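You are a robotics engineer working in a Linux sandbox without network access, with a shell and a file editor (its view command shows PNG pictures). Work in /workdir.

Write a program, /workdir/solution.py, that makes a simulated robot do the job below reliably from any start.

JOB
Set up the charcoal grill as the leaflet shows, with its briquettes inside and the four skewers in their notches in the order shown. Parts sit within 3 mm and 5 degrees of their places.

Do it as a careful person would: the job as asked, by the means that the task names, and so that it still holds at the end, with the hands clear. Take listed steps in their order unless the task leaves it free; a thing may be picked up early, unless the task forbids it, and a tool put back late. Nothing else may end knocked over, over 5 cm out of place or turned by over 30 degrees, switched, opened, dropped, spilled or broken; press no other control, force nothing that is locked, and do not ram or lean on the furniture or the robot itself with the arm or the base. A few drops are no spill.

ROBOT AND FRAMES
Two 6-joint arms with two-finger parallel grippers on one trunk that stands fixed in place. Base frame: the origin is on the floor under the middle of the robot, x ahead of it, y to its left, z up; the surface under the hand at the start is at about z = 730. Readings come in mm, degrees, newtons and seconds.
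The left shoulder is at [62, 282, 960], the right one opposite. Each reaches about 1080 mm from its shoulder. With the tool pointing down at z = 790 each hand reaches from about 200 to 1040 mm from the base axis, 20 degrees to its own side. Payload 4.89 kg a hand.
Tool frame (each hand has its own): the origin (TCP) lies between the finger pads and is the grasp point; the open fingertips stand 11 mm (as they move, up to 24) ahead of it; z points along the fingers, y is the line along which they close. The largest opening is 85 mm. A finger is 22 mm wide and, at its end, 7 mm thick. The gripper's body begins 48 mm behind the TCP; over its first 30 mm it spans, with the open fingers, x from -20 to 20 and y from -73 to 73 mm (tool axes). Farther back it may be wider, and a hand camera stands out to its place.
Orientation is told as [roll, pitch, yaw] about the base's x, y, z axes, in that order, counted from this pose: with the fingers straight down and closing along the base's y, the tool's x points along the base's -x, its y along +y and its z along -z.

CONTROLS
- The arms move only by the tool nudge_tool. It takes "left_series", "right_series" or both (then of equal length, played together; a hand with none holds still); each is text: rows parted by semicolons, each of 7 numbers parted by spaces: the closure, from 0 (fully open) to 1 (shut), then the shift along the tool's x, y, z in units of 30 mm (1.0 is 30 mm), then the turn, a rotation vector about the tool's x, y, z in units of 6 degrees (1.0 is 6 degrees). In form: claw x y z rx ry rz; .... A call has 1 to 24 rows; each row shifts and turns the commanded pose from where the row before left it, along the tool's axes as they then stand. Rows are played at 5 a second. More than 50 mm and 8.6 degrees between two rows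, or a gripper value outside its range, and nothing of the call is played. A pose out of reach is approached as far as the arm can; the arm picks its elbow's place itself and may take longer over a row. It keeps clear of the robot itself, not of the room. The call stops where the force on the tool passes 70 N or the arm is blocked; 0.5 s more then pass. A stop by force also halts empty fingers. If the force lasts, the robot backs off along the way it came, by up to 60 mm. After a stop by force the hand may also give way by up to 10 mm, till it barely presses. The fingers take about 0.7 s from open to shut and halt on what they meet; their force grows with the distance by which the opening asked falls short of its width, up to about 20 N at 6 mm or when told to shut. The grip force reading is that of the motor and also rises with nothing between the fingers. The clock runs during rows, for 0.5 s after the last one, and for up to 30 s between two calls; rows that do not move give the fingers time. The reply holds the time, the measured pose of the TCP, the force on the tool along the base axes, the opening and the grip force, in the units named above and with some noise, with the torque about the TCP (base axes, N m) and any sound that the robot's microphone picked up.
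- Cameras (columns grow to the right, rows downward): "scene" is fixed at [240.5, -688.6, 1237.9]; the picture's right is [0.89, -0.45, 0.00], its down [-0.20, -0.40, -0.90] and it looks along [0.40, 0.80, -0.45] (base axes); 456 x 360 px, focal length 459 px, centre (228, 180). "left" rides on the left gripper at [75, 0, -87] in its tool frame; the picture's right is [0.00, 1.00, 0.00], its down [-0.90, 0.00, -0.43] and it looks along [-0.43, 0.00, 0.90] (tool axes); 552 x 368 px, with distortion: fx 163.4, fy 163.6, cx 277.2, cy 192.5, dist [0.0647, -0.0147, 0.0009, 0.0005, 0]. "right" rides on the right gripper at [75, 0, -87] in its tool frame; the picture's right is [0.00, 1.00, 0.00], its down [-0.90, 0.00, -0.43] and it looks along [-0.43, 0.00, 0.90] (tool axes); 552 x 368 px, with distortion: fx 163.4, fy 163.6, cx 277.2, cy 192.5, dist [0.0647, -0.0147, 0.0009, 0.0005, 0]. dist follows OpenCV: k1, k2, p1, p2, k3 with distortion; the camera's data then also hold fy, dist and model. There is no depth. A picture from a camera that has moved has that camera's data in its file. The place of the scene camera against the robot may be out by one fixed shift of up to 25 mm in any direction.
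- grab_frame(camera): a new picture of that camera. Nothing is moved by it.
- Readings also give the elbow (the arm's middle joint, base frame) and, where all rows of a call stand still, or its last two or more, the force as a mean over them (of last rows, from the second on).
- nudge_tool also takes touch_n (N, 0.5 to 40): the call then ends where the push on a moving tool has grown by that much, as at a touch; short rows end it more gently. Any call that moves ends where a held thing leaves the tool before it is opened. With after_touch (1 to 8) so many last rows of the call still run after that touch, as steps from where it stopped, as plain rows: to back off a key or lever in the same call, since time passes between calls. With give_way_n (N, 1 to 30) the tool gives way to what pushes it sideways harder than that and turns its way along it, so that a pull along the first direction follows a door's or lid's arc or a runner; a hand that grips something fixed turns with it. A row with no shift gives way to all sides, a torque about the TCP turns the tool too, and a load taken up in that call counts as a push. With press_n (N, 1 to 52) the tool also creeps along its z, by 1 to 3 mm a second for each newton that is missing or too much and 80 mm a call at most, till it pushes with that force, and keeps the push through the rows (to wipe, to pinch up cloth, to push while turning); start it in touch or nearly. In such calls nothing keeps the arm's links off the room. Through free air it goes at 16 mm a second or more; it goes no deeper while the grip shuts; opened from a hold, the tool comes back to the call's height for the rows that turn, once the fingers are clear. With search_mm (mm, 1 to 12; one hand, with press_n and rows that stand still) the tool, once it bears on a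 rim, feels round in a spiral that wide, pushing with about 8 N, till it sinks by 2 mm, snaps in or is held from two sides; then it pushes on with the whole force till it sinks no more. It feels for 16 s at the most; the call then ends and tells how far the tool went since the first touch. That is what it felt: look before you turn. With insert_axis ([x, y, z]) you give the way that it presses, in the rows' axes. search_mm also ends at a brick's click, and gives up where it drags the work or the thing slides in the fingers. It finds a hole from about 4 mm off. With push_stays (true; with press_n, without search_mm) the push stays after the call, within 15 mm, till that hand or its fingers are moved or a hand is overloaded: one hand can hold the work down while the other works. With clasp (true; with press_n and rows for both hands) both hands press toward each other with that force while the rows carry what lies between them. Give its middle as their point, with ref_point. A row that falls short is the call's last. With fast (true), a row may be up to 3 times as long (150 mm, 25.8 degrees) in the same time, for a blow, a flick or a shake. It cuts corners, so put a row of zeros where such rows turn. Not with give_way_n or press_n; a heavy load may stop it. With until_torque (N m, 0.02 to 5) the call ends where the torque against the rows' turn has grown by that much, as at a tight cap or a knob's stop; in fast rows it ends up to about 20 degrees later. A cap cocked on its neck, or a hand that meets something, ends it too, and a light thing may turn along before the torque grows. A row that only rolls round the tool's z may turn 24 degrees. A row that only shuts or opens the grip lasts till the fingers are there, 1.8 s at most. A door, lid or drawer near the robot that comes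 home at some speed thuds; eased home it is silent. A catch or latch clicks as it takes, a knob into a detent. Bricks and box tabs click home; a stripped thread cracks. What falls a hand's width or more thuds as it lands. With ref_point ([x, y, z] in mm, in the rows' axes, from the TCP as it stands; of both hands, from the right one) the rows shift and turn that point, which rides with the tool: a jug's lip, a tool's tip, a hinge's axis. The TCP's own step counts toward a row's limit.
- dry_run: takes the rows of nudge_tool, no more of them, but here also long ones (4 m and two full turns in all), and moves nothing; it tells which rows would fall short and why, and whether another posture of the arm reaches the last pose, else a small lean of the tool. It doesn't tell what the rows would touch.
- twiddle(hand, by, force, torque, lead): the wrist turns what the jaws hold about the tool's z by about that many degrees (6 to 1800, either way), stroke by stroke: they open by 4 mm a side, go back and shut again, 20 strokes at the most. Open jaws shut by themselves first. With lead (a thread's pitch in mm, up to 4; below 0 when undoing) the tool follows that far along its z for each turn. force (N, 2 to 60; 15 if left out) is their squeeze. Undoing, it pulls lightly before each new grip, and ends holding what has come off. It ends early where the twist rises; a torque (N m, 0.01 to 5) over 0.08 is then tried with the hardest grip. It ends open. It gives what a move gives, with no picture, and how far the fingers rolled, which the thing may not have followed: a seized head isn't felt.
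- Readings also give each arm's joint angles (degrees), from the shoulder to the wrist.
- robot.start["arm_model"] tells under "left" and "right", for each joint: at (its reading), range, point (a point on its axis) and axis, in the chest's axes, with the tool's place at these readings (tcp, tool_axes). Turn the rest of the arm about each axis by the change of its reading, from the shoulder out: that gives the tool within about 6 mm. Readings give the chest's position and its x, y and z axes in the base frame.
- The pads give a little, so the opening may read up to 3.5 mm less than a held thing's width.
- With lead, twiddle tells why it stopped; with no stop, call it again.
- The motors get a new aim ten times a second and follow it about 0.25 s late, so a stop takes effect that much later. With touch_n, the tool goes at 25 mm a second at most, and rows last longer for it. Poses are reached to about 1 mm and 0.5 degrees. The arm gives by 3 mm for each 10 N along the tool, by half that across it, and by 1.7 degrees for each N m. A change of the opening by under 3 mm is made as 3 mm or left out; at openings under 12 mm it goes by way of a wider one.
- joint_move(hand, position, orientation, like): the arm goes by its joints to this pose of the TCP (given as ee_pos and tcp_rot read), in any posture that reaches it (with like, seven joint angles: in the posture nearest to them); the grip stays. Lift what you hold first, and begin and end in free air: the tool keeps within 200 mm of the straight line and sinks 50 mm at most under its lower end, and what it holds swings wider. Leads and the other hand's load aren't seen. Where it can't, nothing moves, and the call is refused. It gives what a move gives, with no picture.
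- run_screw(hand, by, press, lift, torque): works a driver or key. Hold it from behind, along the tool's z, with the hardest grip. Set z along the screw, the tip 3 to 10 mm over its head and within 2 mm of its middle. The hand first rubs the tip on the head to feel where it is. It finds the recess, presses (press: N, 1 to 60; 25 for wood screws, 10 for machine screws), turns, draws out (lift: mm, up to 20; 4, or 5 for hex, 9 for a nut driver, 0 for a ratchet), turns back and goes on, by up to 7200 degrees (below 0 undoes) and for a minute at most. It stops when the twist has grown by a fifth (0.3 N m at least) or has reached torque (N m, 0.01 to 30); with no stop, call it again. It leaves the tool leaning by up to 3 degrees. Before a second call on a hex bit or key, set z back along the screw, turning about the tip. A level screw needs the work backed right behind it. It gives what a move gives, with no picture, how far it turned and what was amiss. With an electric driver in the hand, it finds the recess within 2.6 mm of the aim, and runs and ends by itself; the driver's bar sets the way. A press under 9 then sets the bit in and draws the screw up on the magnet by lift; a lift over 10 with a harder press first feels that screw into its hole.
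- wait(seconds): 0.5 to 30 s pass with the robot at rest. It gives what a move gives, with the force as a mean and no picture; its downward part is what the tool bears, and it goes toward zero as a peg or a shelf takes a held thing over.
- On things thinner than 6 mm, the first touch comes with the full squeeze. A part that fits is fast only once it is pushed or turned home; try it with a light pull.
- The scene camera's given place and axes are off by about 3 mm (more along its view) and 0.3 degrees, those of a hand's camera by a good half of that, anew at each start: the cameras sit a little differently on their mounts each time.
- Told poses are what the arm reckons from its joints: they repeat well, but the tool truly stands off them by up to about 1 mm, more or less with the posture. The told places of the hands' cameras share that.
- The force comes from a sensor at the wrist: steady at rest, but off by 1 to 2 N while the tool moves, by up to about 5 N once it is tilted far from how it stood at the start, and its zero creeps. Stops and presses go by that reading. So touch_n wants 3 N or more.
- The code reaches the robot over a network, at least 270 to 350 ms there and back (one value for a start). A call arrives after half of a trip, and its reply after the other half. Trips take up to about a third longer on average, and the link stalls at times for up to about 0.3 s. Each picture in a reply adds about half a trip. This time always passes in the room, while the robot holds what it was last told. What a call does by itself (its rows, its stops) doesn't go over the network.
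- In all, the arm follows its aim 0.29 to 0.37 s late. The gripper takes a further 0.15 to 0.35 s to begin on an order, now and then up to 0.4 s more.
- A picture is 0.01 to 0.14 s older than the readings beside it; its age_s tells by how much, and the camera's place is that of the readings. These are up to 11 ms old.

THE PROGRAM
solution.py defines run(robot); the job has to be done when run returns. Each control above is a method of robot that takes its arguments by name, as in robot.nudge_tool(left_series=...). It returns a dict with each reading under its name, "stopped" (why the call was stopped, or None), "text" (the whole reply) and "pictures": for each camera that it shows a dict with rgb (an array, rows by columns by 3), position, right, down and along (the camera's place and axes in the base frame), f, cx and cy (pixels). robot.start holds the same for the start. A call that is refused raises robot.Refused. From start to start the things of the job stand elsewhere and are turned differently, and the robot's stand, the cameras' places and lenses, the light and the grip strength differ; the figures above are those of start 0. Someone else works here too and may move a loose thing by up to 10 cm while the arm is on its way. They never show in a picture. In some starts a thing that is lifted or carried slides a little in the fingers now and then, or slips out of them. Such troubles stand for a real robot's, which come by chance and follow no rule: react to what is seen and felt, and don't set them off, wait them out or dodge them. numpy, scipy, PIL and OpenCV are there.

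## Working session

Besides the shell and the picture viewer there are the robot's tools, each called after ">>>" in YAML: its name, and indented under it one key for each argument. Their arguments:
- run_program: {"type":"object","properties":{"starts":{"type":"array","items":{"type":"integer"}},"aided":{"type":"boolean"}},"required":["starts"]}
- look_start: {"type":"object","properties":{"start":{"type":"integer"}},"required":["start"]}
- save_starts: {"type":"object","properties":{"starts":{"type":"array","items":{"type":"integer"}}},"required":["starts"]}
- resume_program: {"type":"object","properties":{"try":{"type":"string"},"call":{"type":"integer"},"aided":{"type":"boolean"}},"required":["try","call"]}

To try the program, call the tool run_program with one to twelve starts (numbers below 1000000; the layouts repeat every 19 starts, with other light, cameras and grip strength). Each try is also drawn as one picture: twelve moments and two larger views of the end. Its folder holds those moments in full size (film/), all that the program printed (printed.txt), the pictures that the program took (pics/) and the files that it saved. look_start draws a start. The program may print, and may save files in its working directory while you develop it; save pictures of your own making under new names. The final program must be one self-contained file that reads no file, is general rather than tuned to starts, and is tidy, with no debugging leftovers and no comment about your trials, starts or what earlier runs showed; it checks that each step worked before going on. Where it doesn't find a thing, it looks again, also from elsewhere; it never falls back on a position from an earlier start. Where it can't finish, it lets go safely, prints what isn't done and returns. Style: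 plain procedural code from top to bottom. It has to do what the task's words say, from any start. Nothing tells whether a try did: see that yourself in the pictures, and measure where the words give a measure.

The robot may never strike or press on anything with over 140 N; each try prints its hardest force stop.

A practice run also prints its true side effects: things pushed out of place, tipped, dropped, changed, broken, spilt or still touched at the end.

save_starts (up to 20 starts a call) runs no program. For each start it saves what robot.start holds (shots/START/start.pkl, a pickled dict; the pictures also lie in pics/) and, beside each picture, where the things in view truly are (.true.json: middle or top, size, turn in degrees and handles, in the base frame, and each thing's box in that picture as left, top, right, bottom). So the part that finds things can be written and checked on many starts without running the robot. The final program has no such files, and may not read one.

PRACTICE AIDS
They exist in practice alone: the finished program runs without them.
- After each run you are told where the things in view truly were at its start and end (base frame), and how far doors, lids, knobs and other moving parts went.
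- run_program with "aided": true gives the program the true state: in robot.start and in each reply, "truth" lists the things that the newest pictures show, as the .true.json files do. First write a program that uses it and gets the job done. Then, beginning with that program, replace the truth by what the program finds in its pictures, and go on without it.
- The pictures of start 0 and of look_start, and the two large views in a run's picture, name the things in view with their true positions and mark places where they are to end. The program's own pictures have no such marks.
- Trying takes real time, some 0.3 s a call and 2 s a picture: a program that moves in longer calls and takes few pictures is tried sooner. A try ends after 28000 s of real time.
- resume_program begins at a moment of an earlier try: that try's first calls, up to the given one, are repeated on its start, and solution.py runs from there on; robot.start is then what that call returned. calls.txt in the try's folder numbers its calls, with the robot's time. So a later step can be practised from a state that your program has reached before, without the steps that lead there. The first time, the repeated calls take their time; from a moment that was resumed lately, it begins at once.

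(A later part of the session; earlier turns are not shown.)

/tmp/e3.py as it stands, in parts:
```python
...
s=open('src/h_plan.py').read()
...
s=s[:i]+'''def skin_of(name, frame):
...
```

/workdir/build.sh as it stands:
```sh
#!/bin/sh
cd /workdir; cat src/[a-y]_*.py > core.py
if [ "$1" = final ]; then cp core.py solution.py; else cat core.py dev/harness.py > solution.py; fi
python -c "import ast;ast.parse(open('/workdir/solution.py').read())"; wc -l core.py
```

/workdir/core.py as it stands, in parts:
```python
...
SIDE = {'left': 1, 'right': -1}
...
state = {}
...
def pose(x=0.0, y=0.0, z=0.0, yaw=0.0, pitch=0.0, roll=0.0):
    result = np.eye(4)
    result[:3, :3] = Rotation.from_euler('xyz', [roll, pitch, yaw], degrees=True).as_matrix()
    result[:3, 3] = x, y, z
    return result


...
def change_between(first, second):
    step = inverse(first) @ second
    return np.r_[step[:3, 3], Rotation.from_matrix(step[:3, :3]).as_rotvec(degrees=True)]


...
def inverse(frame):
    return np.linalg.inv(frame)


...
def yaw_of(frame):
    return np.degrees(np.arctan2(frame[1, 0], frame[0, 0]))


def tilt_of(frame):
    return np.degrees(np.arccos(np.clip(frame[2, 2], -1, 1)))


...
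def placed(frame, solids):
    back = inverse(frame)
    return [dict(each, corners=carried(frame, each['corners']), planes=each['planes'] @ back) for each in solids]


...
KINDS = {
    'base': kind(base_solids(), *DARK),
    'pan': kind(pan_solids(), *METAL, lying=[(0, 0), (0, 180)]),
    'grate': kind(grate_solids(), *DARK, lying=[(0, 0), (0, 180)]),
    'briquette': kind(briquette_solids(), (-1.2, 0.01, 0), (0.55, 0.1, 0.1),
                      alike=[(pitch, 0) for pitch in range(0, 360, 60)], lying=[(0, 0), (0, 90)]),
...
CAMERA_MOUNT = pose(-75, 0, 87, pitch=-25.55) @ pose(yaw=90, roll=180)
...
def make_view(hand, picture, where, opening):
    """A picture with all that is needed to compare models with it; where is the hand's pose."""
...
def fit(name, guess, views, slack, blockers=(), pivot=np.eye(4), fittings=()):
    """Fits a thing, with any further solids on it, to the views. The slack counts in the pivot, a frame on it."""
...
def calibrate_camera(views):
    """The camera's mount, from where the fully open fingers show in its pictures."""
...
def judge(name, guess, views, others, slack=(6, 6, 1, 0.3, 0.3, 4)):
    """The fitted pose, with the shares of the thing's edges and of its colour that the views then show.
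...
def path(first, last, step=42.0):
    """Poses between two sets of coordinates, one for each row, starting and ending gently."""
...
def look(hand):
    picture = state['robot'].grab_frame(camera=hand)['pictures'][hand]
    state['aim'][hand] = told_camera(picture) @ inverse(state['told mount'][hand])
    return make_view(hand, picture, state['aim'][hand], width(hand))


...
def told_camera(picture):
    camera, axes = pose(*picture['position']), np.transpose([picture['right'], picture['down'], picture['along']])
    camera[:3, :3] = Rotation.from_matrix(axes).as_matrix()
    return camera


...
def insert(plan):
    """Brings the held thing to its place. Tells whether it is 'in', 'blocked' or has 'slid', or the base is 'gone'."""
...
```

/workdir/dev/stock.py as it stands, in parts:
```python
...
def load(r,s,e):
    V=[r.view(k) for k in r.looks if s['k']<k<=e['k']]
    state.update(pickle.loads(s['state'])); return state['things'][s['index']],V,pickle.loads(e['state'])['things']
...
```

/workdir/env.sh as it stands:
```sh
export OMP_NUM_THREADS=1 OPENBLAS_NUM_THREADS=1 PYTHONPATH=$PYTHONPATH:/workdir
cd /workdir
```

```bash
cd /workdir && . ./env.sh && python - <<'E'
import sys,glob,json,cv2,numpy as np
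sys.path.insert(0,'/workdir')
from core import *
d='037_start1004'
fs=sorted(glob.glob('/workdir/runs/%s/pics/*.json'%d),key=lambda f:int(f.split('/')[-1].split('_')[0]))
T={int(l.split()[0]):float(l.split()[1]) for l in open('runs/%s/calls.txt'%d)}
for f in fs[17:75]:
    k=int(f.split('/')[-1].split('_')[0]); h=told_camera(json.load(open(f)))@inverse(CAMERA_MOUNT)
    print(f.split('/')[-1],T.get(k),h[:3,3].round(1),round(yaw_of(h)),round(tilt_of(h)))
E
cat dev/rl.py | head -40; ls dev tmp | head -80
```

```text
044_left.json 114.2 [609.6 320.9 868.7] -78 0
046_left.json 121.7 [608.9 320.5 780.5] -78 0
054_left.json 135.7 [608.7 320.7 878.8] -77 0
056_left.json 138.1 [667.2 103.1 883.1] -89 3
060_left.json 150.7 [667.8 100.1 785. ] -89 4
071_left.json 174.2 [669.4 103.5 868.8] -89 1
075_left.json 181.7 [740.7 364.2 868.2] 92 1
077_left.json 184.0 [740.3 363.4 782.5] 92 0
085_left.json 206.0 [739.8 363.3 880. ] 92 0
087_left.json 210.3 [669.3  98.6 880.6] 91 0
091_left.json 215.9 [669.6  98.5 795. ] 90 0
095_left.json 224.5 [669.3  99.2 798.3] 91 0
098_left.json 231.2 [669.5 100.1 798.2] 91 1
111_left.json 256.0 [738.4 362.7 869.2] 93 0
113_left.json 265.4 [740.5 363.7 782.2] 92 0
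120_left.json 288.8 [740.3 364.2 880.5] 92 0
123_left.json 294.7 [668.8  97.8 880.5] 91 0
126_left.json 305.7 [669.9  98.6 795.7] 91 0
131_left.json 313.7 [668.6  98.4 798.7] 91 0
133_left.json 318.3 [669.1 100.9 798.8] 91 0
148_left.json 347.3 [684.8 109.  912.3] -151 15
151_left.json 354.4 [659.4 117.9 913.4] -62 15
153_left.json 364.1 [650.3  90.4 913.3] 28 15
155_left.json 369.8 [678.2  82.4 913.4] 118 15
158_left.json 376.8 [739.5 363.7 868.8] 92 0
160_left.json 387.9 [740.6 363.4 783.3] 92 0
166_left.json 404.6 [739.8 363.5 879.6] 92 0
169_left.json 409.9 [671.6  98.8 881.1] 91 0
172_left.json 414.5 [671.1  99.7 794.8] 91 0
176_left.json 424.2 [670.   99.7 798.4] 91 0
179_left.json 429.0 [668.6  99.6 798.3] 91 1
194_left.json 466.5 [686.1 108.8 912.6] -151 15
196_left.json 470.5 [658.3 118.2 913.2] -62 15
198_left.json 475.4 [650.   90.3 913.9] 29 15
200_left.json 486.4 [679.3  82.7 913.1] 118 15
203_left.json 492.1 [739.8 364.3 869.1] 92 0
205_left.json 497.8 [738.2 365.1 782.6] 92 0
211_left.json 511.3 [738.2 364.4 880.6] 92 0
213_left.json 520.1 [670.   95.3 880.2] 91 0
217_left.json 535.1 [670.1  96.5 794.6] 91 0
221_left.json 546.6 [669.3  96.9 798.9] 91 0
223_left.json 555.6 [669.6 102.1 798.6] 91 0
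237_left.json 603.2 [687.  108.7 911.6] -151 15
240_left.json 608.2 [658.5 117.8 913.3] -62 15
242_left.json 612.5 [650.8  91.1 913.7] 29 15
244_left.json 615.3 [678.1  82.  913.2] 118 15
246_left.json 620.4 [738.2 364.9 868.7] 93 0
248_left.json 627.7 [738.9 363.6 782.3] 93 0
253_left.json 637.8 [728.5 369.7 913.7] -129 15
256_left.json 646.0 [721.5 376.7 913.4] -39 15
258_left.json 648.9 [725.6 347.8 913.3] 52 15
260_left.json 650.7 [754.1 350.7 913.2] 142 15
266_left.json 665.8 [636.5 369.5 913. ] -122 15
268_left.json 667.7 [652.2 393.4 913.2] -31 15
271_left.json 674.2 [730.8 428.3 913.4] 58 15
274_left.json 681.6 [758.9 435.3 912.9] 149 15
276_left.json 683.8 [741.7 445.2 870.4] 92 8
278_left.json 690.8 [741.2 445.4 781.9] 93 8
"""Run-log access: views by call number (1-based as in log.txt), with truth."""
from dev.lab import *
import pickle
def unpack(r):
    r=dict(r); r['pictures']={k:dict(p,rgb=cv2.imdecode(p['rgb'],1)) for k,p in r['pictures'].items()}; return r
class Run:
    def __init__(s,name):
        s.dir=glob.glob('/workdir/runs/%s'%name)[0]; d=pickle.load(open(s.dir+'/log.pkl','rb')); s.log=d['log']; s.start=unpack(d['start']); s.d=d
        state.update(reply=s.start,mount={h:CAMERA_MOUNT for h in SIDE},white={})
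        s.told={h:inverse(read_pose(h))@told_camera(s.start['pictures'][h]) for h in SIDE}
        s.looks=[k+1 for k,e in enumerate(s.log) if e[0]=='grab_frame']
        s.mount=dict(state['mount']); s.white={}
        for h in SIDE:
            k=[k for k in s.looks if s.log[k-1][1]['camera']==h][0]
            state['reply']=s.start; V=[make_view(h,s.start['pictures'][h],read_pose(h),85),s.view(k)]
            s.mount[h],_=calibrate_camera(V); s.white[h]=np.mean([v['table'][1:] for v in V],0)
        state.update(mount=s.mount,white=s.white)
    def reply(s,k):
        while k>0 and s.log[k-1][0]=='grab_frame': k-=1
        return s.log[k-1][2] if k else s.start
    def view(s,k):
        state.update(mount=s.mount,white=s.white)
        m,kw,r=s.log[k-1]; h=kw['camera']; p=unpack(r)['pictures'][h]
        v=make_view(h,p,told_camera(p)@inverse(s.told[h]),s.reply(k)[h+'_grip_width']); v['truth']=r.get('truth'); v['k']=k; v['rgb']=p['rgb']; v['w']=s.reply(k)[h+'_grip_width']; return v
def bright(v,g=0.6,s=1):
    im=(255*(v['rgb'][...,::-1]/255.)**g).astype(np.uint8)
    return cv2.resize(im,None,fx=s,fy=s,interpolation=cv2.INTER_CUBIC) if s!=1 else im
def tr(v,name,near=None):
    T=[tpose(t)[1] for t in v['truth'] if NAMES.get(t['name'])==name]
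    return min(T,key=lambda p:np.linalg.norm(p[:3,3]-(v['where'] if near is None else near)[:3,3]))
dev:
acc.py
basetest.py
brief.sh
cache.py
chain.py
collect.py
data.py
ends.py
endview.py
ev.sh
events.py
exp_skewer.py
exp_skewer2.py
exp_skewer3.py
hardheld.py
harness.py
heldtest.py
hunttest.py
inj.py
lab.py
letgo.py
loose.py
merits.py
pancache.py
plantest.py
post.py
regress.py
relocate.py
restock.py
resume.py
rl.py
searchsum.py
searchtest.py
seg.sh
skew.py
slides.py
slips.py
slots.py
slots2.py
stock.py
sub.py
topview.py
track.py
traveltest.py
wallheld.py
wallheld2.py

tmp:
a.png
a.py
a.txt
an.py
an2.py
an3.py
an4.py
b.png
b.txt
b1.txt
b2.txt
briq.py
c1.pkl
c1.py
c1.txt
c2.pkl
c2.py
c2.txt
calls.py
core12.py
e.py
ends.png
hh1.pkl
hh2.pkl
hullb.py
leaf.py
m.png
o1
o1.pkl
o2
o2.pkl
```

```bash
cd /workdir && . ./env.sh && sed -n 44,76p runs/037_start1004/calls.txt | tr '\n' ';' ; python - <<'E'
import cv2,numpy as np
ks=[44,46,54,56,60,71]
t=[]
for k in ks:
    im=cv2.imread('/workdir/runs/037_start1004/pics/%03d_left.png'%k)[:300,76:476]
    im=cv2.resize(np.uint8(255*(im/255.)**0.7),None,fx=1.6,fy=1.6,interpolation=cv2.INTER_CUBIC); cv2.putText(im,str(k),(4,22),0,0.8,(0,255,255),2); t.append(im)
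cv2.imwrite('/workdir/tmp/m.png',np.vstack([np.hstack(t[:3]),np.hstack(t[3:])]))
E
cat dev/resume.py
```

```text
44 114.2 s grab_frame;45 116.1 s nudge_tool;46 121.7 s nudge_tool;47 122.0 s grab_frame;48 124.0 s nudge_tool;49 126.3 s nudge_tool;50 128.0 s nudge_tool;51 129.9 s nudge_tool;52 131.6 s nudge_tool;53 133.7 s nudge_tool;54 135.7 s nudge_tool;55 137.8 s nudge_tool;56 138.1 s grab_frame;57 144.9 s nudge_tool;58 147.8 s nudge_tool;59 148.1 s grab_frame;60 150.7 s nudge_tool;61 150.9 s grab_frame;62 152.5 s nudge_tool;63 155.5 s nudge_tool;64 157.9 s nudge_tool;65 159.8 s nudge_tool;66 162.4 s nudge_tool;67 162.7 s grab_frame;68 166.9 s nudge_tool;69 167.1 s grab_frame;70 169.1 s nudge_tool;71 174.2 s nudge_tool;72 174.5 s grab_frame;73 176.6 s nudge_tool;74 179.8 s nudge_tool;75 181.7 s nudge_tool;76 182.0 s grab_frame;"""python dev/resume.py RUN K [STOP_AT_STEP] [extra.py]: builds solution.py that goes on from the snapshot at call K."""
import sys,pickle,base64,zlib,subprocess
run,k=sys.argv[1],int(sys.argv[2]); d=pickle.load(open('/workdir/runs/%s/log.pkl'%run,'rb'))
S=[s for s in d['states'] if s['k']==k and s['tag'] in ('move','stock')]
if not S: print([(s['k'],s['tag'],s.get('name')) for s in d['states'] if s['tag']!='stocked']); sys.exit(1)
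s=dict(S[0]); j=k
while d['log'][j-1][0]=='grab_frame': j-=1
s['reply']={a:b for a,b in d['log'][j-1][2].items() if a not in('pictures','truth')}
subprocess.run('/workdir/build.sh',shell=True)
with open('/workdir/solution.py','a') as f:
    f.write('\nimport base64,zlib\n_RESUME=_pk.loads(zlib.decompress(base64.b64decode(%r)))\n'%base64.b64encode(zlib.compress(pickle.dumps(s))))
    if len(sys.argv)>3 and sys.argv[3]!='-': f.write('STEPS=STEPS[:STEPS.index(%r)+1]\n'%sys.argv[3])
    if len(sys.argv)>4: f.write(open(sys.argv[4]).read())
print('resume',s['tag'],s.get('name'))
```

View /workdir/tmp/m.png

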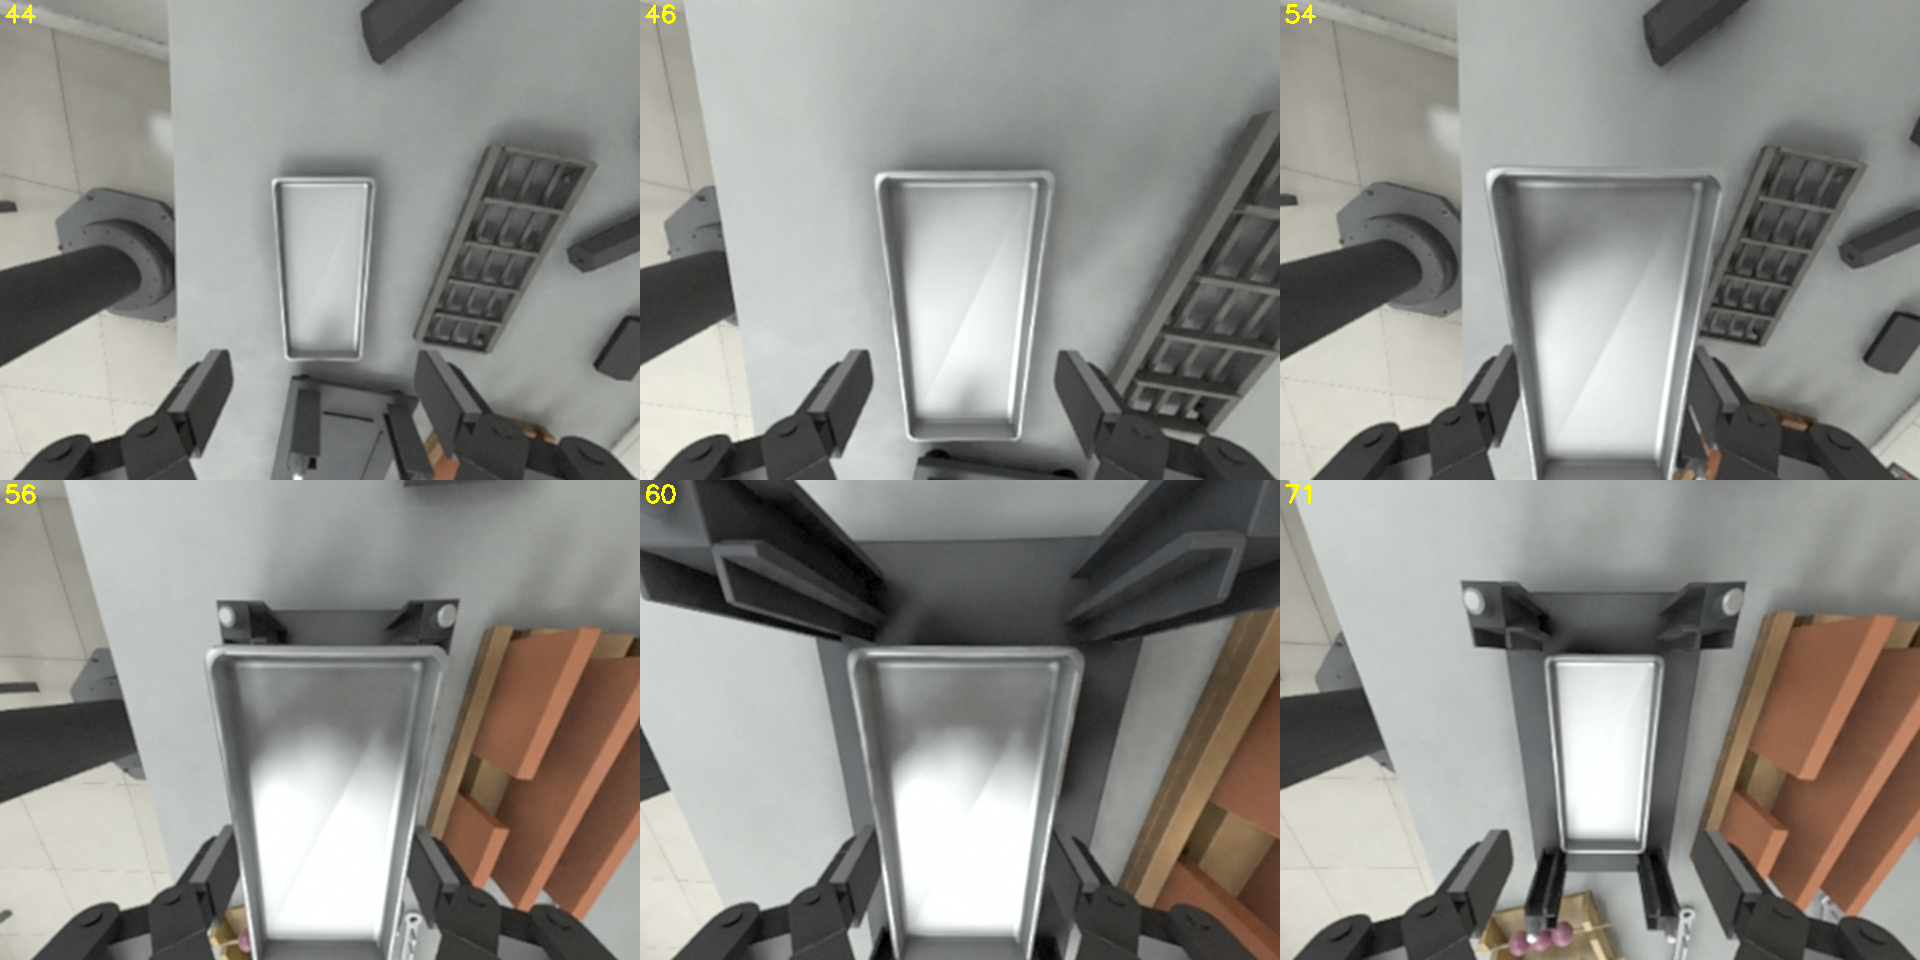

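```bash
cd /workdir && . ./env.sh && ./build.sh && echo "STEPS=STEPS[:1]" >> solution.py && grep -h -A14 "==== plan pan" runs/036_start912/log.txt | cut -c1-200
```

```text
1680 core.py
[30 54s] ==== plan pan [435.3 304.6 729.7 0. -0.1 -85. ] left across 76 tilts 0 0 to [0. 0. 180.] 3.0
[32 89s]  look left [435. 304.5 869.1 0.1 0.2 -84.8] vs aim [0.1 -0.3 -0.3 0. 0.3 0.2]
[32 89s]   judge1 pan d [1.3 -0.2 -0.6 0. 0. 0.1] 0.70 1.00 ERR [0.7 0.2 -0.6] 0.1 tilt 0/0.0 
[34 92s]  look left [435.1 303.5 780.3 0. -0.1 -85.3] vs aim [-0.2 -0. 0.2 -0. -0.1 -0.4]
[34 92s]   judge1 pan d [0.3 -0.1 -0.3 0.1 -0.5 -0.1] 0.69 1.00 ERR [0.9 0. -0.4] -0.0 tilt 0/0.5 
[39 104s]  pick_up -> True
[40 104s]  look left [435.5 302.7 880.6 0. -0.8 -84.8] vs aim [0.6 0.5 0.3 -0.1 -0.2 0.3]
[40 104s]     fit pan d [0.2 -0.1 -0.3 -0. 0.2 -0.1] 0.56 ERR [1.7 0.3 -0.3] 0.2 tilt 0/0.6
[40 104s]     fit pan d [0.3 -0.1 -0.3 -0. 0.3 -0.1] 0.57 ERR [1.9 0.3 -0.3] 0.1 tilt 0/0.4
[40 104s]     fit pan d [-1. -0.1 6.5 0. -0.2 -0.1] 0.58 ERR [0.4 0.3 -0.5] 0.1 tilt 0/1.0
[40 104s]     fit pan d [-1. 0.1 1. 0. 3.4 -0.2] 0.28 ERR [1.7 0.5 -14. ] 0.1 tilt 0/2.7
[40 104s]     fit pan d [-0.6 0.4 -3.3 0. 1.7 0. ] 0.32 ERR [1.6 0.8 -26.3] 0.3 tilt 0/0.9
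[40 104s]   HELD pan True d [0.2 -0.1 -0.3 -0. 0.2 -0.1] w 76.0 F 25.9 nominal ERR [1.5 0.4 -0. ] 0.2 tilt 0/0.8
[42 108s]  look left [572.2 103.3 882.3 -2.9 1.7 -92.2] vs aim [1.3 -0.6 -0.8 0.1 0.3 -0.3]
[42 108s]     fit pan d [0.3 -0.1 -0.4 0. -0.2 -0.2] 0.48 ERR [2.6 0.6 -0.6] 0.6 tilt 4/3.3
```

>>> run_program:
  starts: [1004]
  aided: true

```text
start 1004: the program ran to its end; ended at 170 s after 66 calls; force stops 0; side effects: none; picture: runs/038_start1004/film.png
truly, at the start (base frame, mm): grill base middle [669.0, 100.0, 781.0], turned -89.0 degrees; ash pan middle [610.0, 321.0, 739.0], turned 103.0 degrees; fire grate middle [741.0, 364.0, 740.0], turned -88.0 degrees; charcoal briquette middle [827.0, 403.0, 742.0], turned -47.0 degrees; charcoal briquette middle [897.0, 318.0, 742.0], turned -173.0 degrees; charcoal briquette middle [624.0, 495.0, 742.0], turned 134.0 degrees; charcoal briquette middle [930.0, 504.0, 742.0], turned 91.0 degrees; charcoal briquette middle [829.0, 480.0, 742.0], turned -78.0 degrees; long clay wall middle [831.0, 95.0, 773.0], turned -94.0 degrees; short clay wall middle [795.0, 158.0, 773.0], turned -94.0 degrees; long clay wall middle [871.0, 92.0, 773.0], turned -94.0 degrees; short clay wall middle [787.0, 38.0, 773.0], turned -94.0 degrees; notched rail middle [777.0, -193.0, 739.0], turned -89.0 degrees; notched rail middle [958.0, -159.0, 739.0], turned -74.0 degrees; tomato skewer middle [641.0, -227.0, 758.0], turned -73.0 degrees; shallot skewer middle [604.0, -108.0, 758.0], turned -73.0 degrees
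truly, at the end (base frame, mm): grill base middle [669.0, 100.0, 781.0], turned -89.0 degrees; ash pan middle [670.0, 100.0, 759.0], turned 91.0 degrees; fire grate middle [741.0, 364.0, 740.0], turned -88.0 degrees; charcoal briquette middle [827.0, 403.0, 742.0], turned -47.0 degrees; charcoal briquette middle [897.0, 318.0, 742.0], turned -173.0 degrees; charcoal briquette middle [624.0, 495.0, 742.0], turned 134.0 degrees; charcoal briquette middle [930.0, 504.0, 742.0], turned 91.0 degrees; charcoal briquette middle [829.0, 480.0, 742.0], turned -78.0 degrees; long clay wall middle [831.0, 95.0, 773.0], turned -94.0 degrees; short clay wall middle [795.0, 158.0, 773.0], turned -94.0 degrees; long clay wall middle [871.0, 92.0, 773.0], turned -94.0 degrees; short clay wall middle [787.0, 38.0, 773.0], turned -94.0 degrees; notched rail middle [777.0, -193.0, 739.0], turned -89.0 degrees; notched rail middle [958.0, -159.0, 739.0], turned -74.0 degrees; tomato skewer middle [641.0, -227.0, 758.0], turned -73.0 degrees; shallot skewer middle [604.0, -108.0, 758.0], turned -73.0 degrees
```

```bash
cd /workdir && . ./env.sh && ls runs/037_start1004/pics | grep png | sort -n | head -34 | tr '\n' ' '; echo; grep grab runs/037_start1004/calls.txt | head -32 | awk '{printf "%s(%s) ",$1,$2}'; echo; head -75 runs/037_start1004/calls.txt | awk '{printf "%s:%s:%s ",$1,$2,substr($4,1,1)}'; echo; cat runs/037_start1004/pics/060_left.json; echo; sed -n '/==== plan pan/,$p' runs/038_start1004/log.txt | cut -c1-190
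```

```text
000_left.png 000_right.png 000_scene.png 002_left.png 004_right.png 009_right.png 011_right.png 014_right.png 016_right.png 020_right.png 022_right.png 026_left.png 029_left.png 031_left.png 034_left.png 038_left.png 041_left.png 044_left.png 046_left.png 054_left.png 056_left.png 060_left.png 071_left.png 075_left.png 077_left.png 085_left.png 087_left.png 091_left.png 095_left.png 098_left.png 111_left.png 113_left.png 120_left.png 123_left.png 
2(2.8) 4(5.1) 7(10.9) 9(13.7) 11(16.6) 13(19.8) 16(27.6) 18(30.4) 21(39.2) 23(42.0) 25(44.9) 27(48.1) 30(55.9) 32(61.0) 34(96.1) 36(99.0) 42(110.6) 44(114.2) 47(122.0) 56(138.1) 59(148.1) 61(150.9) 67(162.7) 69(167.1) 72(174.5) 76(182.0) 78(184.3) 89(213.0) 91(215.9) 97(227.3) 99(231.5) 102(238.8) 
1:2.5:n 2:2.8:g 3:4.8:n 4:5.1:g 5:8.2:n 6:10.6:n 7:10.9:g 8:13.4:n 9:13.7:g 10:16.3:n 11:16.6:g 12:19.5:n 13:19.8:g 14:25.8:n 15:27.3:n 16:27.6:g 17:30.1:n 18:30.4:g 19:35.1:n 20:38.9:n 21:39.2:g 22:41.7:n 23:42.0:g 24:44.5:n 25:44.9:g 26:47.8:n 27:48.1:g 28:54.1:n 29:55.6:n 30:55.9:g 31:60.7:n 32:61.0:g 33:95.8:n 34:96.1:g 35:98.7:n 36:99.0:g 37:100.6:n 38:103.6:n 39:105.7:n 40:107.7:n 41:110.3:n 42:110.6:g 43:113.9:n 44:114.2:g 45:116.1:n 46:121.7:n 47:122.0:g 48:124.0:n 49:126.3:n 50:128.0:n 51:129.9:n 52:131.6:n 53:133.7:n 54:135.7:n 55:137.8:n 56:138.1:g 57:144.9:n 58:147.8:n 59:148.1:g 60:150.7:n 61:150.9:g 62:152.5:n 63:155.5:n 64:157.9:n 65:159.8:n 66:162.4:n 67:162.7:g 68:166.9:n 69:167.1:g 70:169.1:n 71:174.2:n 72:174.5:g 73:176.6:n 74:179.8:n 75:181.7:n 
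{"position": [671.5, 172.3, 874.3], "right": [0.9981, 0.0213, -0.0581], "down": [0.0429, -0.9152, 0.4006], "along": [-0.0446, -0.4023, -0.9144], "f": 163.4, "cx": 277.2, "cy": 192.5, "fy": 163.6, "dist": [0.0647, -0.0147, 0.0009, 0.0005, 0], "model": "radial", "age_s": 0.02}
[32 61s] ==== plan pan [610. 321.1 729.2 0.1 0. -77.2] left across 76 tilts 0 0 to [0. -0. 180.] 3.4
[34 96s]  look left [609.6 320.2 869.1 0.3 0.2 -77.5] vs aim [0.8 -0.5 -0.3 0.2 0.2 -0.3]
[34 96s]   judge1 pan d [1. -0. -0.1 0.1 -0.1 -0. ] 0.83 1.00 ERR [1. 0. -0.1] -0.3 tilt 0/0.1 
[36 99s]  look left [609.8 320.2 781.2 0. 0.2 -77. ] vs aim [-0.2 -0.3 0.7 -0.1 0.3 0.3]
[36 99s]   judge1 pan d [0.2 -0.6 -0.8 0. -0.3 -0.1] 0.66 1.00 ERR [1.1 -0.6 -0.8] -0.4 tilt 0/0.3 
[41 110s]  pick_up -> True
[42 110s]  look left [609.4 320.4 879.4 0.1 -0.5 -77.5] vs aim [-0.6 -0.1 -0.6 0.1 -0.2 -0.2]
[42 110s]     fit pan d [0.4 -0.2 -0.2 0. -0.4 0.2] 0.58 ERR [2. -0.2 -1.4] -0.3 tilt 0/0.9
[42 110s]     fit pan d [0.4 -0.2 -0.2 0. -0.5 0.2] 0.58 ERR [2.1 -0.2 -1.4] -0.3 tilt 0/1.0
[42 110s]     fit pan d [0.7 -0. 6.2 0. -1. -0. ] 0.57 ERR [2.2 0. -2. ] -0.6 tilt 0/1.5
[42 110s]     fit pan d [-0.4 -0.1 4.9 -0.1 2. -0.1] 0.38 ERR [1.9 -0.1 -11.3] -0.6 tilt 0/1.5
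[42 110s]     fit pan d [3.5 -0.1 -0.3 -0. 0.7 -0. ] 0.48 ERR [5.4 -0.1 -24.4] -0.5 tilt 0/0.3
[42 110s]   HELD pan True d [0.4 -0.2 -0.2 0. -0.4 0.2] w 76.0 F 34.9 nominal ERR [1.7 0. -1.2] -0.5 tilt 0/0.5
[44 114s]  look left [668.2 101.9 884.3 -3. 1.9 -89.2] vs aim [0.2 -0.3 0.6 -0.1 -0. 0. ]
[44 114s]     fit pan d [0.6 -0.3 -0.3 0. -0.4 0.1] 0.60 ERR [2.2 -0.7 -1.6] -0.0 tilt 4/3.4
[44 114s]     fit pan d [0.7 -0.3 -0.4 0.1 -0.6 0.1] 0.62 ERR [2.3 -0.7 -1.7] -0.0 tilt 4/3.2
[44 114s]     fit pan d [0.5 -0.5 6.2 -0.1 -1.1 -0.1] 0.58 ERR [2.3 -0.5 -2.1] -0.2 tilt 4/3.2
[44 114s]     fit pan d [-1.4 -0.1 2. -0. 3.1 0.1] 0.33 ERR [2. 0.3 -14.2] -0.2 tilt 4/5.8
[44 114s]     fit pan d [-1.2 -0.2 -3.9 -0. 0.1 -0.2] 0.47 ERR [1.3 0.6 -28.1] -0.4 tilt 4/3.6
[44 114s]   HELD pan True d [0.6 -0.3 -0.3 0. -0.4 0.1] w 76.0 F 34.7 nominal ERR [1.7 -0.4 -1.3] -0.2 tilt 4/3.5
[44 114s]     fit base d [-1.7 -0.2 -0.4 -0.2 -0. -0. ] 0.57 ERR [-1.8 -0.7 0.2] -0.0 tilt 0/0.2
[47 122s]  look left [669.1 100.6 785.6 -3. 1.9 -89.2] vs aim [0. 0.5 0.2 -0.2 -0. -0. ]
[47 122s]     fit pan d [0.5 -0.1 0.5 0. 0.1 -0. ] 0.57 ERR [2.5 0.4 -0.5] -0.2 tilt 4/3.6
[47 122s]     fit pan d [3.2 -0.1 0.6 0.1 0.8 -0.1] 0.64 ERR [5.4 0.4 -0.3] -0.3 tilt 4/4.0
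[47 122s]     fit pan d [0.4 -0.5 7. 0. -0.6 0. ] 0.55 ERR [2.6 0.4 -0.9] -0.1 tilt 4/3.2
[47 122s]     fit pan d [-1.3 -0.1 1.9 -0. 2.9 0.2] 0.36 ERR [2.3 1.2 -14. ] -0.1 tilt 4/5.7
[47 122s]     fit pan d [-1.2 -0.2 -3.8 -0. 0. -0.2] 0.46 ERR [1.6 1.6 -27.7] -0.4 tilt 4/3.6
[47 122s]   HELD pan True d [0.5 -0.1 0.5 0. 0.1 -0. ] w 76.0 F 34.2 nominal ERR [2. 0.5 -0.9] -0.2 tilt 4/3.5
[47 122s]     fit base d [-0.3 -0.1 -0.5 -0.2 0.1 -0. ] 0.65 ERR [-1.9 -0.8 0.1] -0.0 tilt 0/0.2
[52 130s]    call left {'touch_n': 5} [670.5, 98.7, 770.7] F [0.4, 0.2, -0.1] w 76.0 TOUCH 4 
[52 132s]  let go at [-0. -0.5 20. -0.1 -0.3 179.8] F [0.4, 0.2, -0.1]
[55 139s]  insert -> in
[56 139s]  look left [670. 98.2 869.5 0.1 -0.5 -89.2] vs aim [0.5 -0.5 0.1 0. 0. 0. ]
[56 139s]     fit base d [0.3 0.4 -1. -0.1 -0.1 -0.1] 0.70 ERR [-1.8 -0.5 -0.4] -0.1 tilt 0/0.1
[56 139s]   judge1 pan d [0.3 1.2 1.1 2.3 -0.4 -0.1] 0.82 1.00 ERR [2. 0.4 0.1] -0.2 tilt 0/2.4 
[56 139s] !! TAKE STOCK base [669.6 98.3 729. -0.1 -0.1 90.9]
[59 146s]  look left [686.2 107. 913.8 0.2 -14.8 -151.2] vs aim [1.1 0.1 -0.4 0.3 0.2 0.4]
[61 152s]  look left [660.9 116.9 914.1 -0.1 -14.9 -62.1] vs aim [-0.5 1.2 0.3 -0.2 0.1 -0.4]
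[63 157s]  look left [651.4 89.4 913.7 -0. -15.2 28.5] vs aim [-0.2 0.9 -0.2 -0. -0.2 0.1]
[65 163s]  look left [678.7 79.5 913.4 0.1 -15.2 118.2] vs aim [-0.9 0.8 -0.3 0.1 -0.2 -0.1]
[65 163s]   judge4 rack d [1.4 -1.3 0.9 -0.1 -0. -0.3] 0.82 0.76 [830.3 94.2 730.9 -0.1 -0. -94. ]
[65 163s]   judge4 short wall d [1.2 -1.3 0.5 -0. -0.1 -0.9] 0.81 0.95 ERR [1.2 -0.6 0.5] -0.7 tilt 0/0.1 [794.3 156.8 738.5 -0. -0.1 -94.7]
[65 163s]   judge4 short wall d [1.1 -0.9 -0. 0.2 0.1 0.4] 0.80 0.92 ERR [0.9 -0.3 -0. ] 0.6 tilt 0/0.2 [786.8 37.2 738. 0.2 0.1 -93.4]
[65 163s]   judge4 long wall d [-0.2 -1.5 0.5 0.1 0.3 0.3] 0.81 0.93 ERR [-0.5 -0.9 0.5] 0.6 tilt 0/0.3 [830.2 95.7 738.5 0.1 0.3 -93.4]
[65 163s]     fit base d [0.6 0.2 -0.5 -0.1 -0. 0. ] 0.63 ERR [-1.1 -0.3 0.1] -0.1 tilt 0/0.1
[65 163s] !! STOCK -> base [669.4 98.9 729.5 -0.1 -0. 90.9] ERR [-1.1 -0.3 0.1] -0.1 tilt 0/0.1
[66 170s] real time 261 cpu 40
```

```bash
cd /workdir && . ./env.sh && cat > tmp/pics.py <<'E'
"""Views from the saved pictures of a try without a log."""
import sys,glob,json,cv2,numpy as np
sys.path.insert(0,'/workdir')
from core import *
import core
np.set_printoptions(precision=1,suppress=True,linewidth=200)
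def load(d,k,h):
    f='/workdir/runs/%s/pics/%03d_%s'%(d,k,h); p=json.load(open(f+'.json')); p['rgb']=cv2.imread(f+'.png')[...,::-1].copy(); return p
class Pics:
    def __init__(s,d,told):
        s.d=d; s.told=told; state.update(mount={h:CAMERA_MOUNT for h in SIDE},white={})
        for h,k in (('left',2),('right',4)):
            V=[s.view(0,h,85),s.view(k,h,85)]
            m,_=calibrate_camera(V); state['mount'][h]=m; state['white'][h]=np.mean([v['table'][1:] for v in V],0)
    def view(s,k,h,w):
        p=load(s.d,k,h); v=make_view(h,p,told_camera(p)@inverse(s.told[h]),w); v['rgb']=p['rgb']; return v
E
cat > tmp/p1004.py <<'E'
from tmp.pics import *
import pickle
d=pickle.load(open('runs/038_start1004/log.pkl','rb')); st=pickle.loads(d['states'][0]['state']); H=d['held'][0]
P=Pics('037_start1004',st['told mount'])
print([change_between(st['mount'][h],state['mount'][h]) for h in SIDE])
base=[t for t in st['things'] if t['name']=='base'][0]['pose']
for k in (54,56,60):
    v=P.view(k,'left',76); own=[dict(v,camera=v['mount'])]; down=-v['where'][2,:3]
    n,e=fit('pan',H['taken'],own,(0.5,0.2,0.4,0.2,0.3,0.2),pivot=H['pinch']); print(k,v['where'][:3,3],'near',change_between(H['taken'],n),round(e,2))
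    for dp in (0,7,15,23):
        n,e=fit('pan',pose(*dp*down)@H['taken'],own,(5,0.3,4,0.3,4,0.3),pivot=H['pinch']); print('   far',change_between(H['taken'],n),round(e,2))
    if k>54:
        base,e=fit('base',base,[v],(4,4,0.7,0.3,0.3,2),placed(v['where']@H['taken'],KINDS['pan']['solids'])); print('   base',base[:3,3],yaw_of(base),e)
v=P.view(71,'left',85); base,e=fit('base',base,[v],(3,3,0.7,0.3,0.3,2),placed(base@pose(0,0,20),KINDS['pan']['solids'])); print('   base',base[:3,3],yaw_of(base),e)
seat=base@pose(0,0,20,180); f,e,c=judge('pan',seat,[v],[dict(name='base',pose=base)],(4,4,2,2,2,4)); print(change_between(seat,f),e,c,f[:3,3])
E
python -m tmp.p1004
```

```text
[array([-0., -0.,  0., -0., -0.,  0.]), array([-0.,  0., -0., -0.,  0.,  0.])]
54 [609.4 320.3 879.3] near [ 0.5 -0.2 -0.3  0.  -0.4 -0.2] 0.6
   far [ 0.8 -0.2 -0.4  0.  -0.5 -0.2] 0.59
   far [ 1.2 -0.3 -2.8 -0.  -2.6 -0.1] 0.45
   far [ -0.7   0.1 -12.5   0.    3.8  -0.3] 0.36
   far [  3.6  -0.  -23.4   0.    0.9  -0.2] 0.48
56 [667.7 102.5 883.6] near [-0.3 -0.2 -0.5 -0.  -0.3 -0.2] 0.53
   far [ 0.9 -0.2 -0.5  0.1 -0.7 -0.3] 0.59
   far [ 1.5 -0.3 -3.5 -0.1 -3.2 -0.2] 0.49
   far [ -0.5   0.6 -13.1   0.    3.   -0.2] 0.34
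   far [  4.6   1.1 -26.8  -0.   -1.5  -0.4] 0.47
   base [669.7  98.3 729.1] 91.00924255022774 0.5845904923685686
60 [668.4  99.5 785.5] near [-0.2  0.3 -0.9  0.1 -0.3  0. ] 0.5
   far [ 3.6 -0.1 -2.2  0.   0.6 -0.3] 0.66
   far [ 0.7 -0.  -2.   0.   0.4 -0.3] 0.56
   far [ -0.4   0.8 -15.3   0.    2.8   0. ] 0.33
   far [  4.7   1.2 -29.6  -0.   -2.   -0.2] 0.49
   base [669.8  98.  729.4] 90.94772906709153 0.707222446277394
   base [669.6  98.4 729. ] 90.86188045147293 0.7565984795029878
[-3.4  1.1  2.9  1.4  0.9 -0. ] 0.7913441591080086 0.9991862814214373 [670.6 101.8 751.9]
```

```bash
cd /workdir && . ./env.sh && ls runs | cut -d_ -f1 | uniq -c | tr '\n' ' '; echo; for r in $(ls runs | cut -d_ -f1 | uniq); do echo -n "$r:$(ls runs/${r}_*/log.txt 2>/dev/null | wc -l) "; done; echo; nproc; cat dev/slides.py | head -40; cat dev/heldtest.py | head -40; cat dev/letgo.py
```

```text
      1 002       1 003       1 004      10 005       9 006       1 007       8 008      12 009       1 010       1 011       1 012       1 013       1 014       6 015       3 016       3 017      12 018      12 019       1 020      12 021      12 022      12 023      12 024       4 026      12 027      12 028      12 029       1 030      12 031      12 032      12 033      12 034       4 035      12 036      12 037       1 038 
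002:0 003:0 004:0 005:0 006:0 007:1 008:8 009:12 010:0 011:0 012:0 013:0 014:0 015:6 016:3 017:3 018:12 019:12 020:1 021:12 022:12 023:12 024:0 026:4 027:12 028:12 029:0 030:1 031:12 032:12 033:12 034:0 035:4 036:12 037:0 038:1 
1
import sys,re,glob
for f in sorted(glob.glob('/workdir/runs/%s_*/log.txt'%sys.argv[1])):
    L=open(f).read().split('\n'); n=0
    for i,l in enumerate(L):
        m=re.search(r'HELD (.*) (True|False) d \[(.*)\] w (\S+) nominal ERR \[(.*)\] (\S+) tilt (\S+)/(\S+)',l)
        if m:
            n+=1; e=[float(x) for x in m[5].split()]
            if max(map(abs,e))>2.2 or abs(float(m[6]))>2 or abs(float(m[7])-float(m[8]))>2 or m[2]=='False': print(f.split('/')[-2][4:],l.replace('HELD','')[:140])
    print(f.split('/')[-2],n,'held looks')
from dev.rl import *
for s in sys.argv[1:]:
    R=Run(s); last=None
    for h in R.d['held']:
        v=R.view(h['k']); own=[dict(v,camera=v['mount'])]; n=h['name']; first=last is None or h['taken'] is not last; last=h['taken']
        near,e1=fit(n,h['taken'],own,(1.0,.3,.5,.2,.4,.2),pivot=h['pinch'])
        out=[]
        for dz in (0,5,10,18): out.append(fit(n,nudged(h['taken'],[0,0,-dz,0,0,0]),own,(4,.3,4,.3,3,.3),pivot=h['pinch']))
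        far,e2=max(out,key=lambda o:o[1])
        # simulated slide: pretend the thing was taken 6 mm higher
        _,e3=fit(n,nudged(h['taken'],[0,0,6,0,0,0]),own,(1.0,.3,.5,.2,.4,.2),pivot=h['pinch'])
        print(s,h['k'],n.replace(' ','_')+('S' if n=='briquette' and v['w']<40 else ''),int(first),'%.2f %.2f %.2f'%(e1,e2,e3),*np.round(change_between(h['taken'],far)[[0,2,4]],1),flush=True)
import sys,re,glob,numpy as np,collections
np.set_printoptions(precision=1,suppress=True,linewidth=200)
D=collections.defaultdict(list); Z={'pan':20,'grate':31.8,'briquette':42.2,'short wall':20,'long wall':20,'rail':90.3}
for f in sorted(glob.glob('runs/%s*/log.txt'%sys.argv[1])):
    L=open(f).read().split('\n')
    for i,l in enumerate(L):
        if '==== install' in l: name=l.split('install ')[1]
        g=re.search(r'let go at \[(.*?)\]',l)
        if g and any('insert -> in' in m for m in L[i:i+4]): D[name].append(float(g[1].split()[2])-Z.get(name,98.3))
for k,v in D.items(): print(k,np.sort(v))
```

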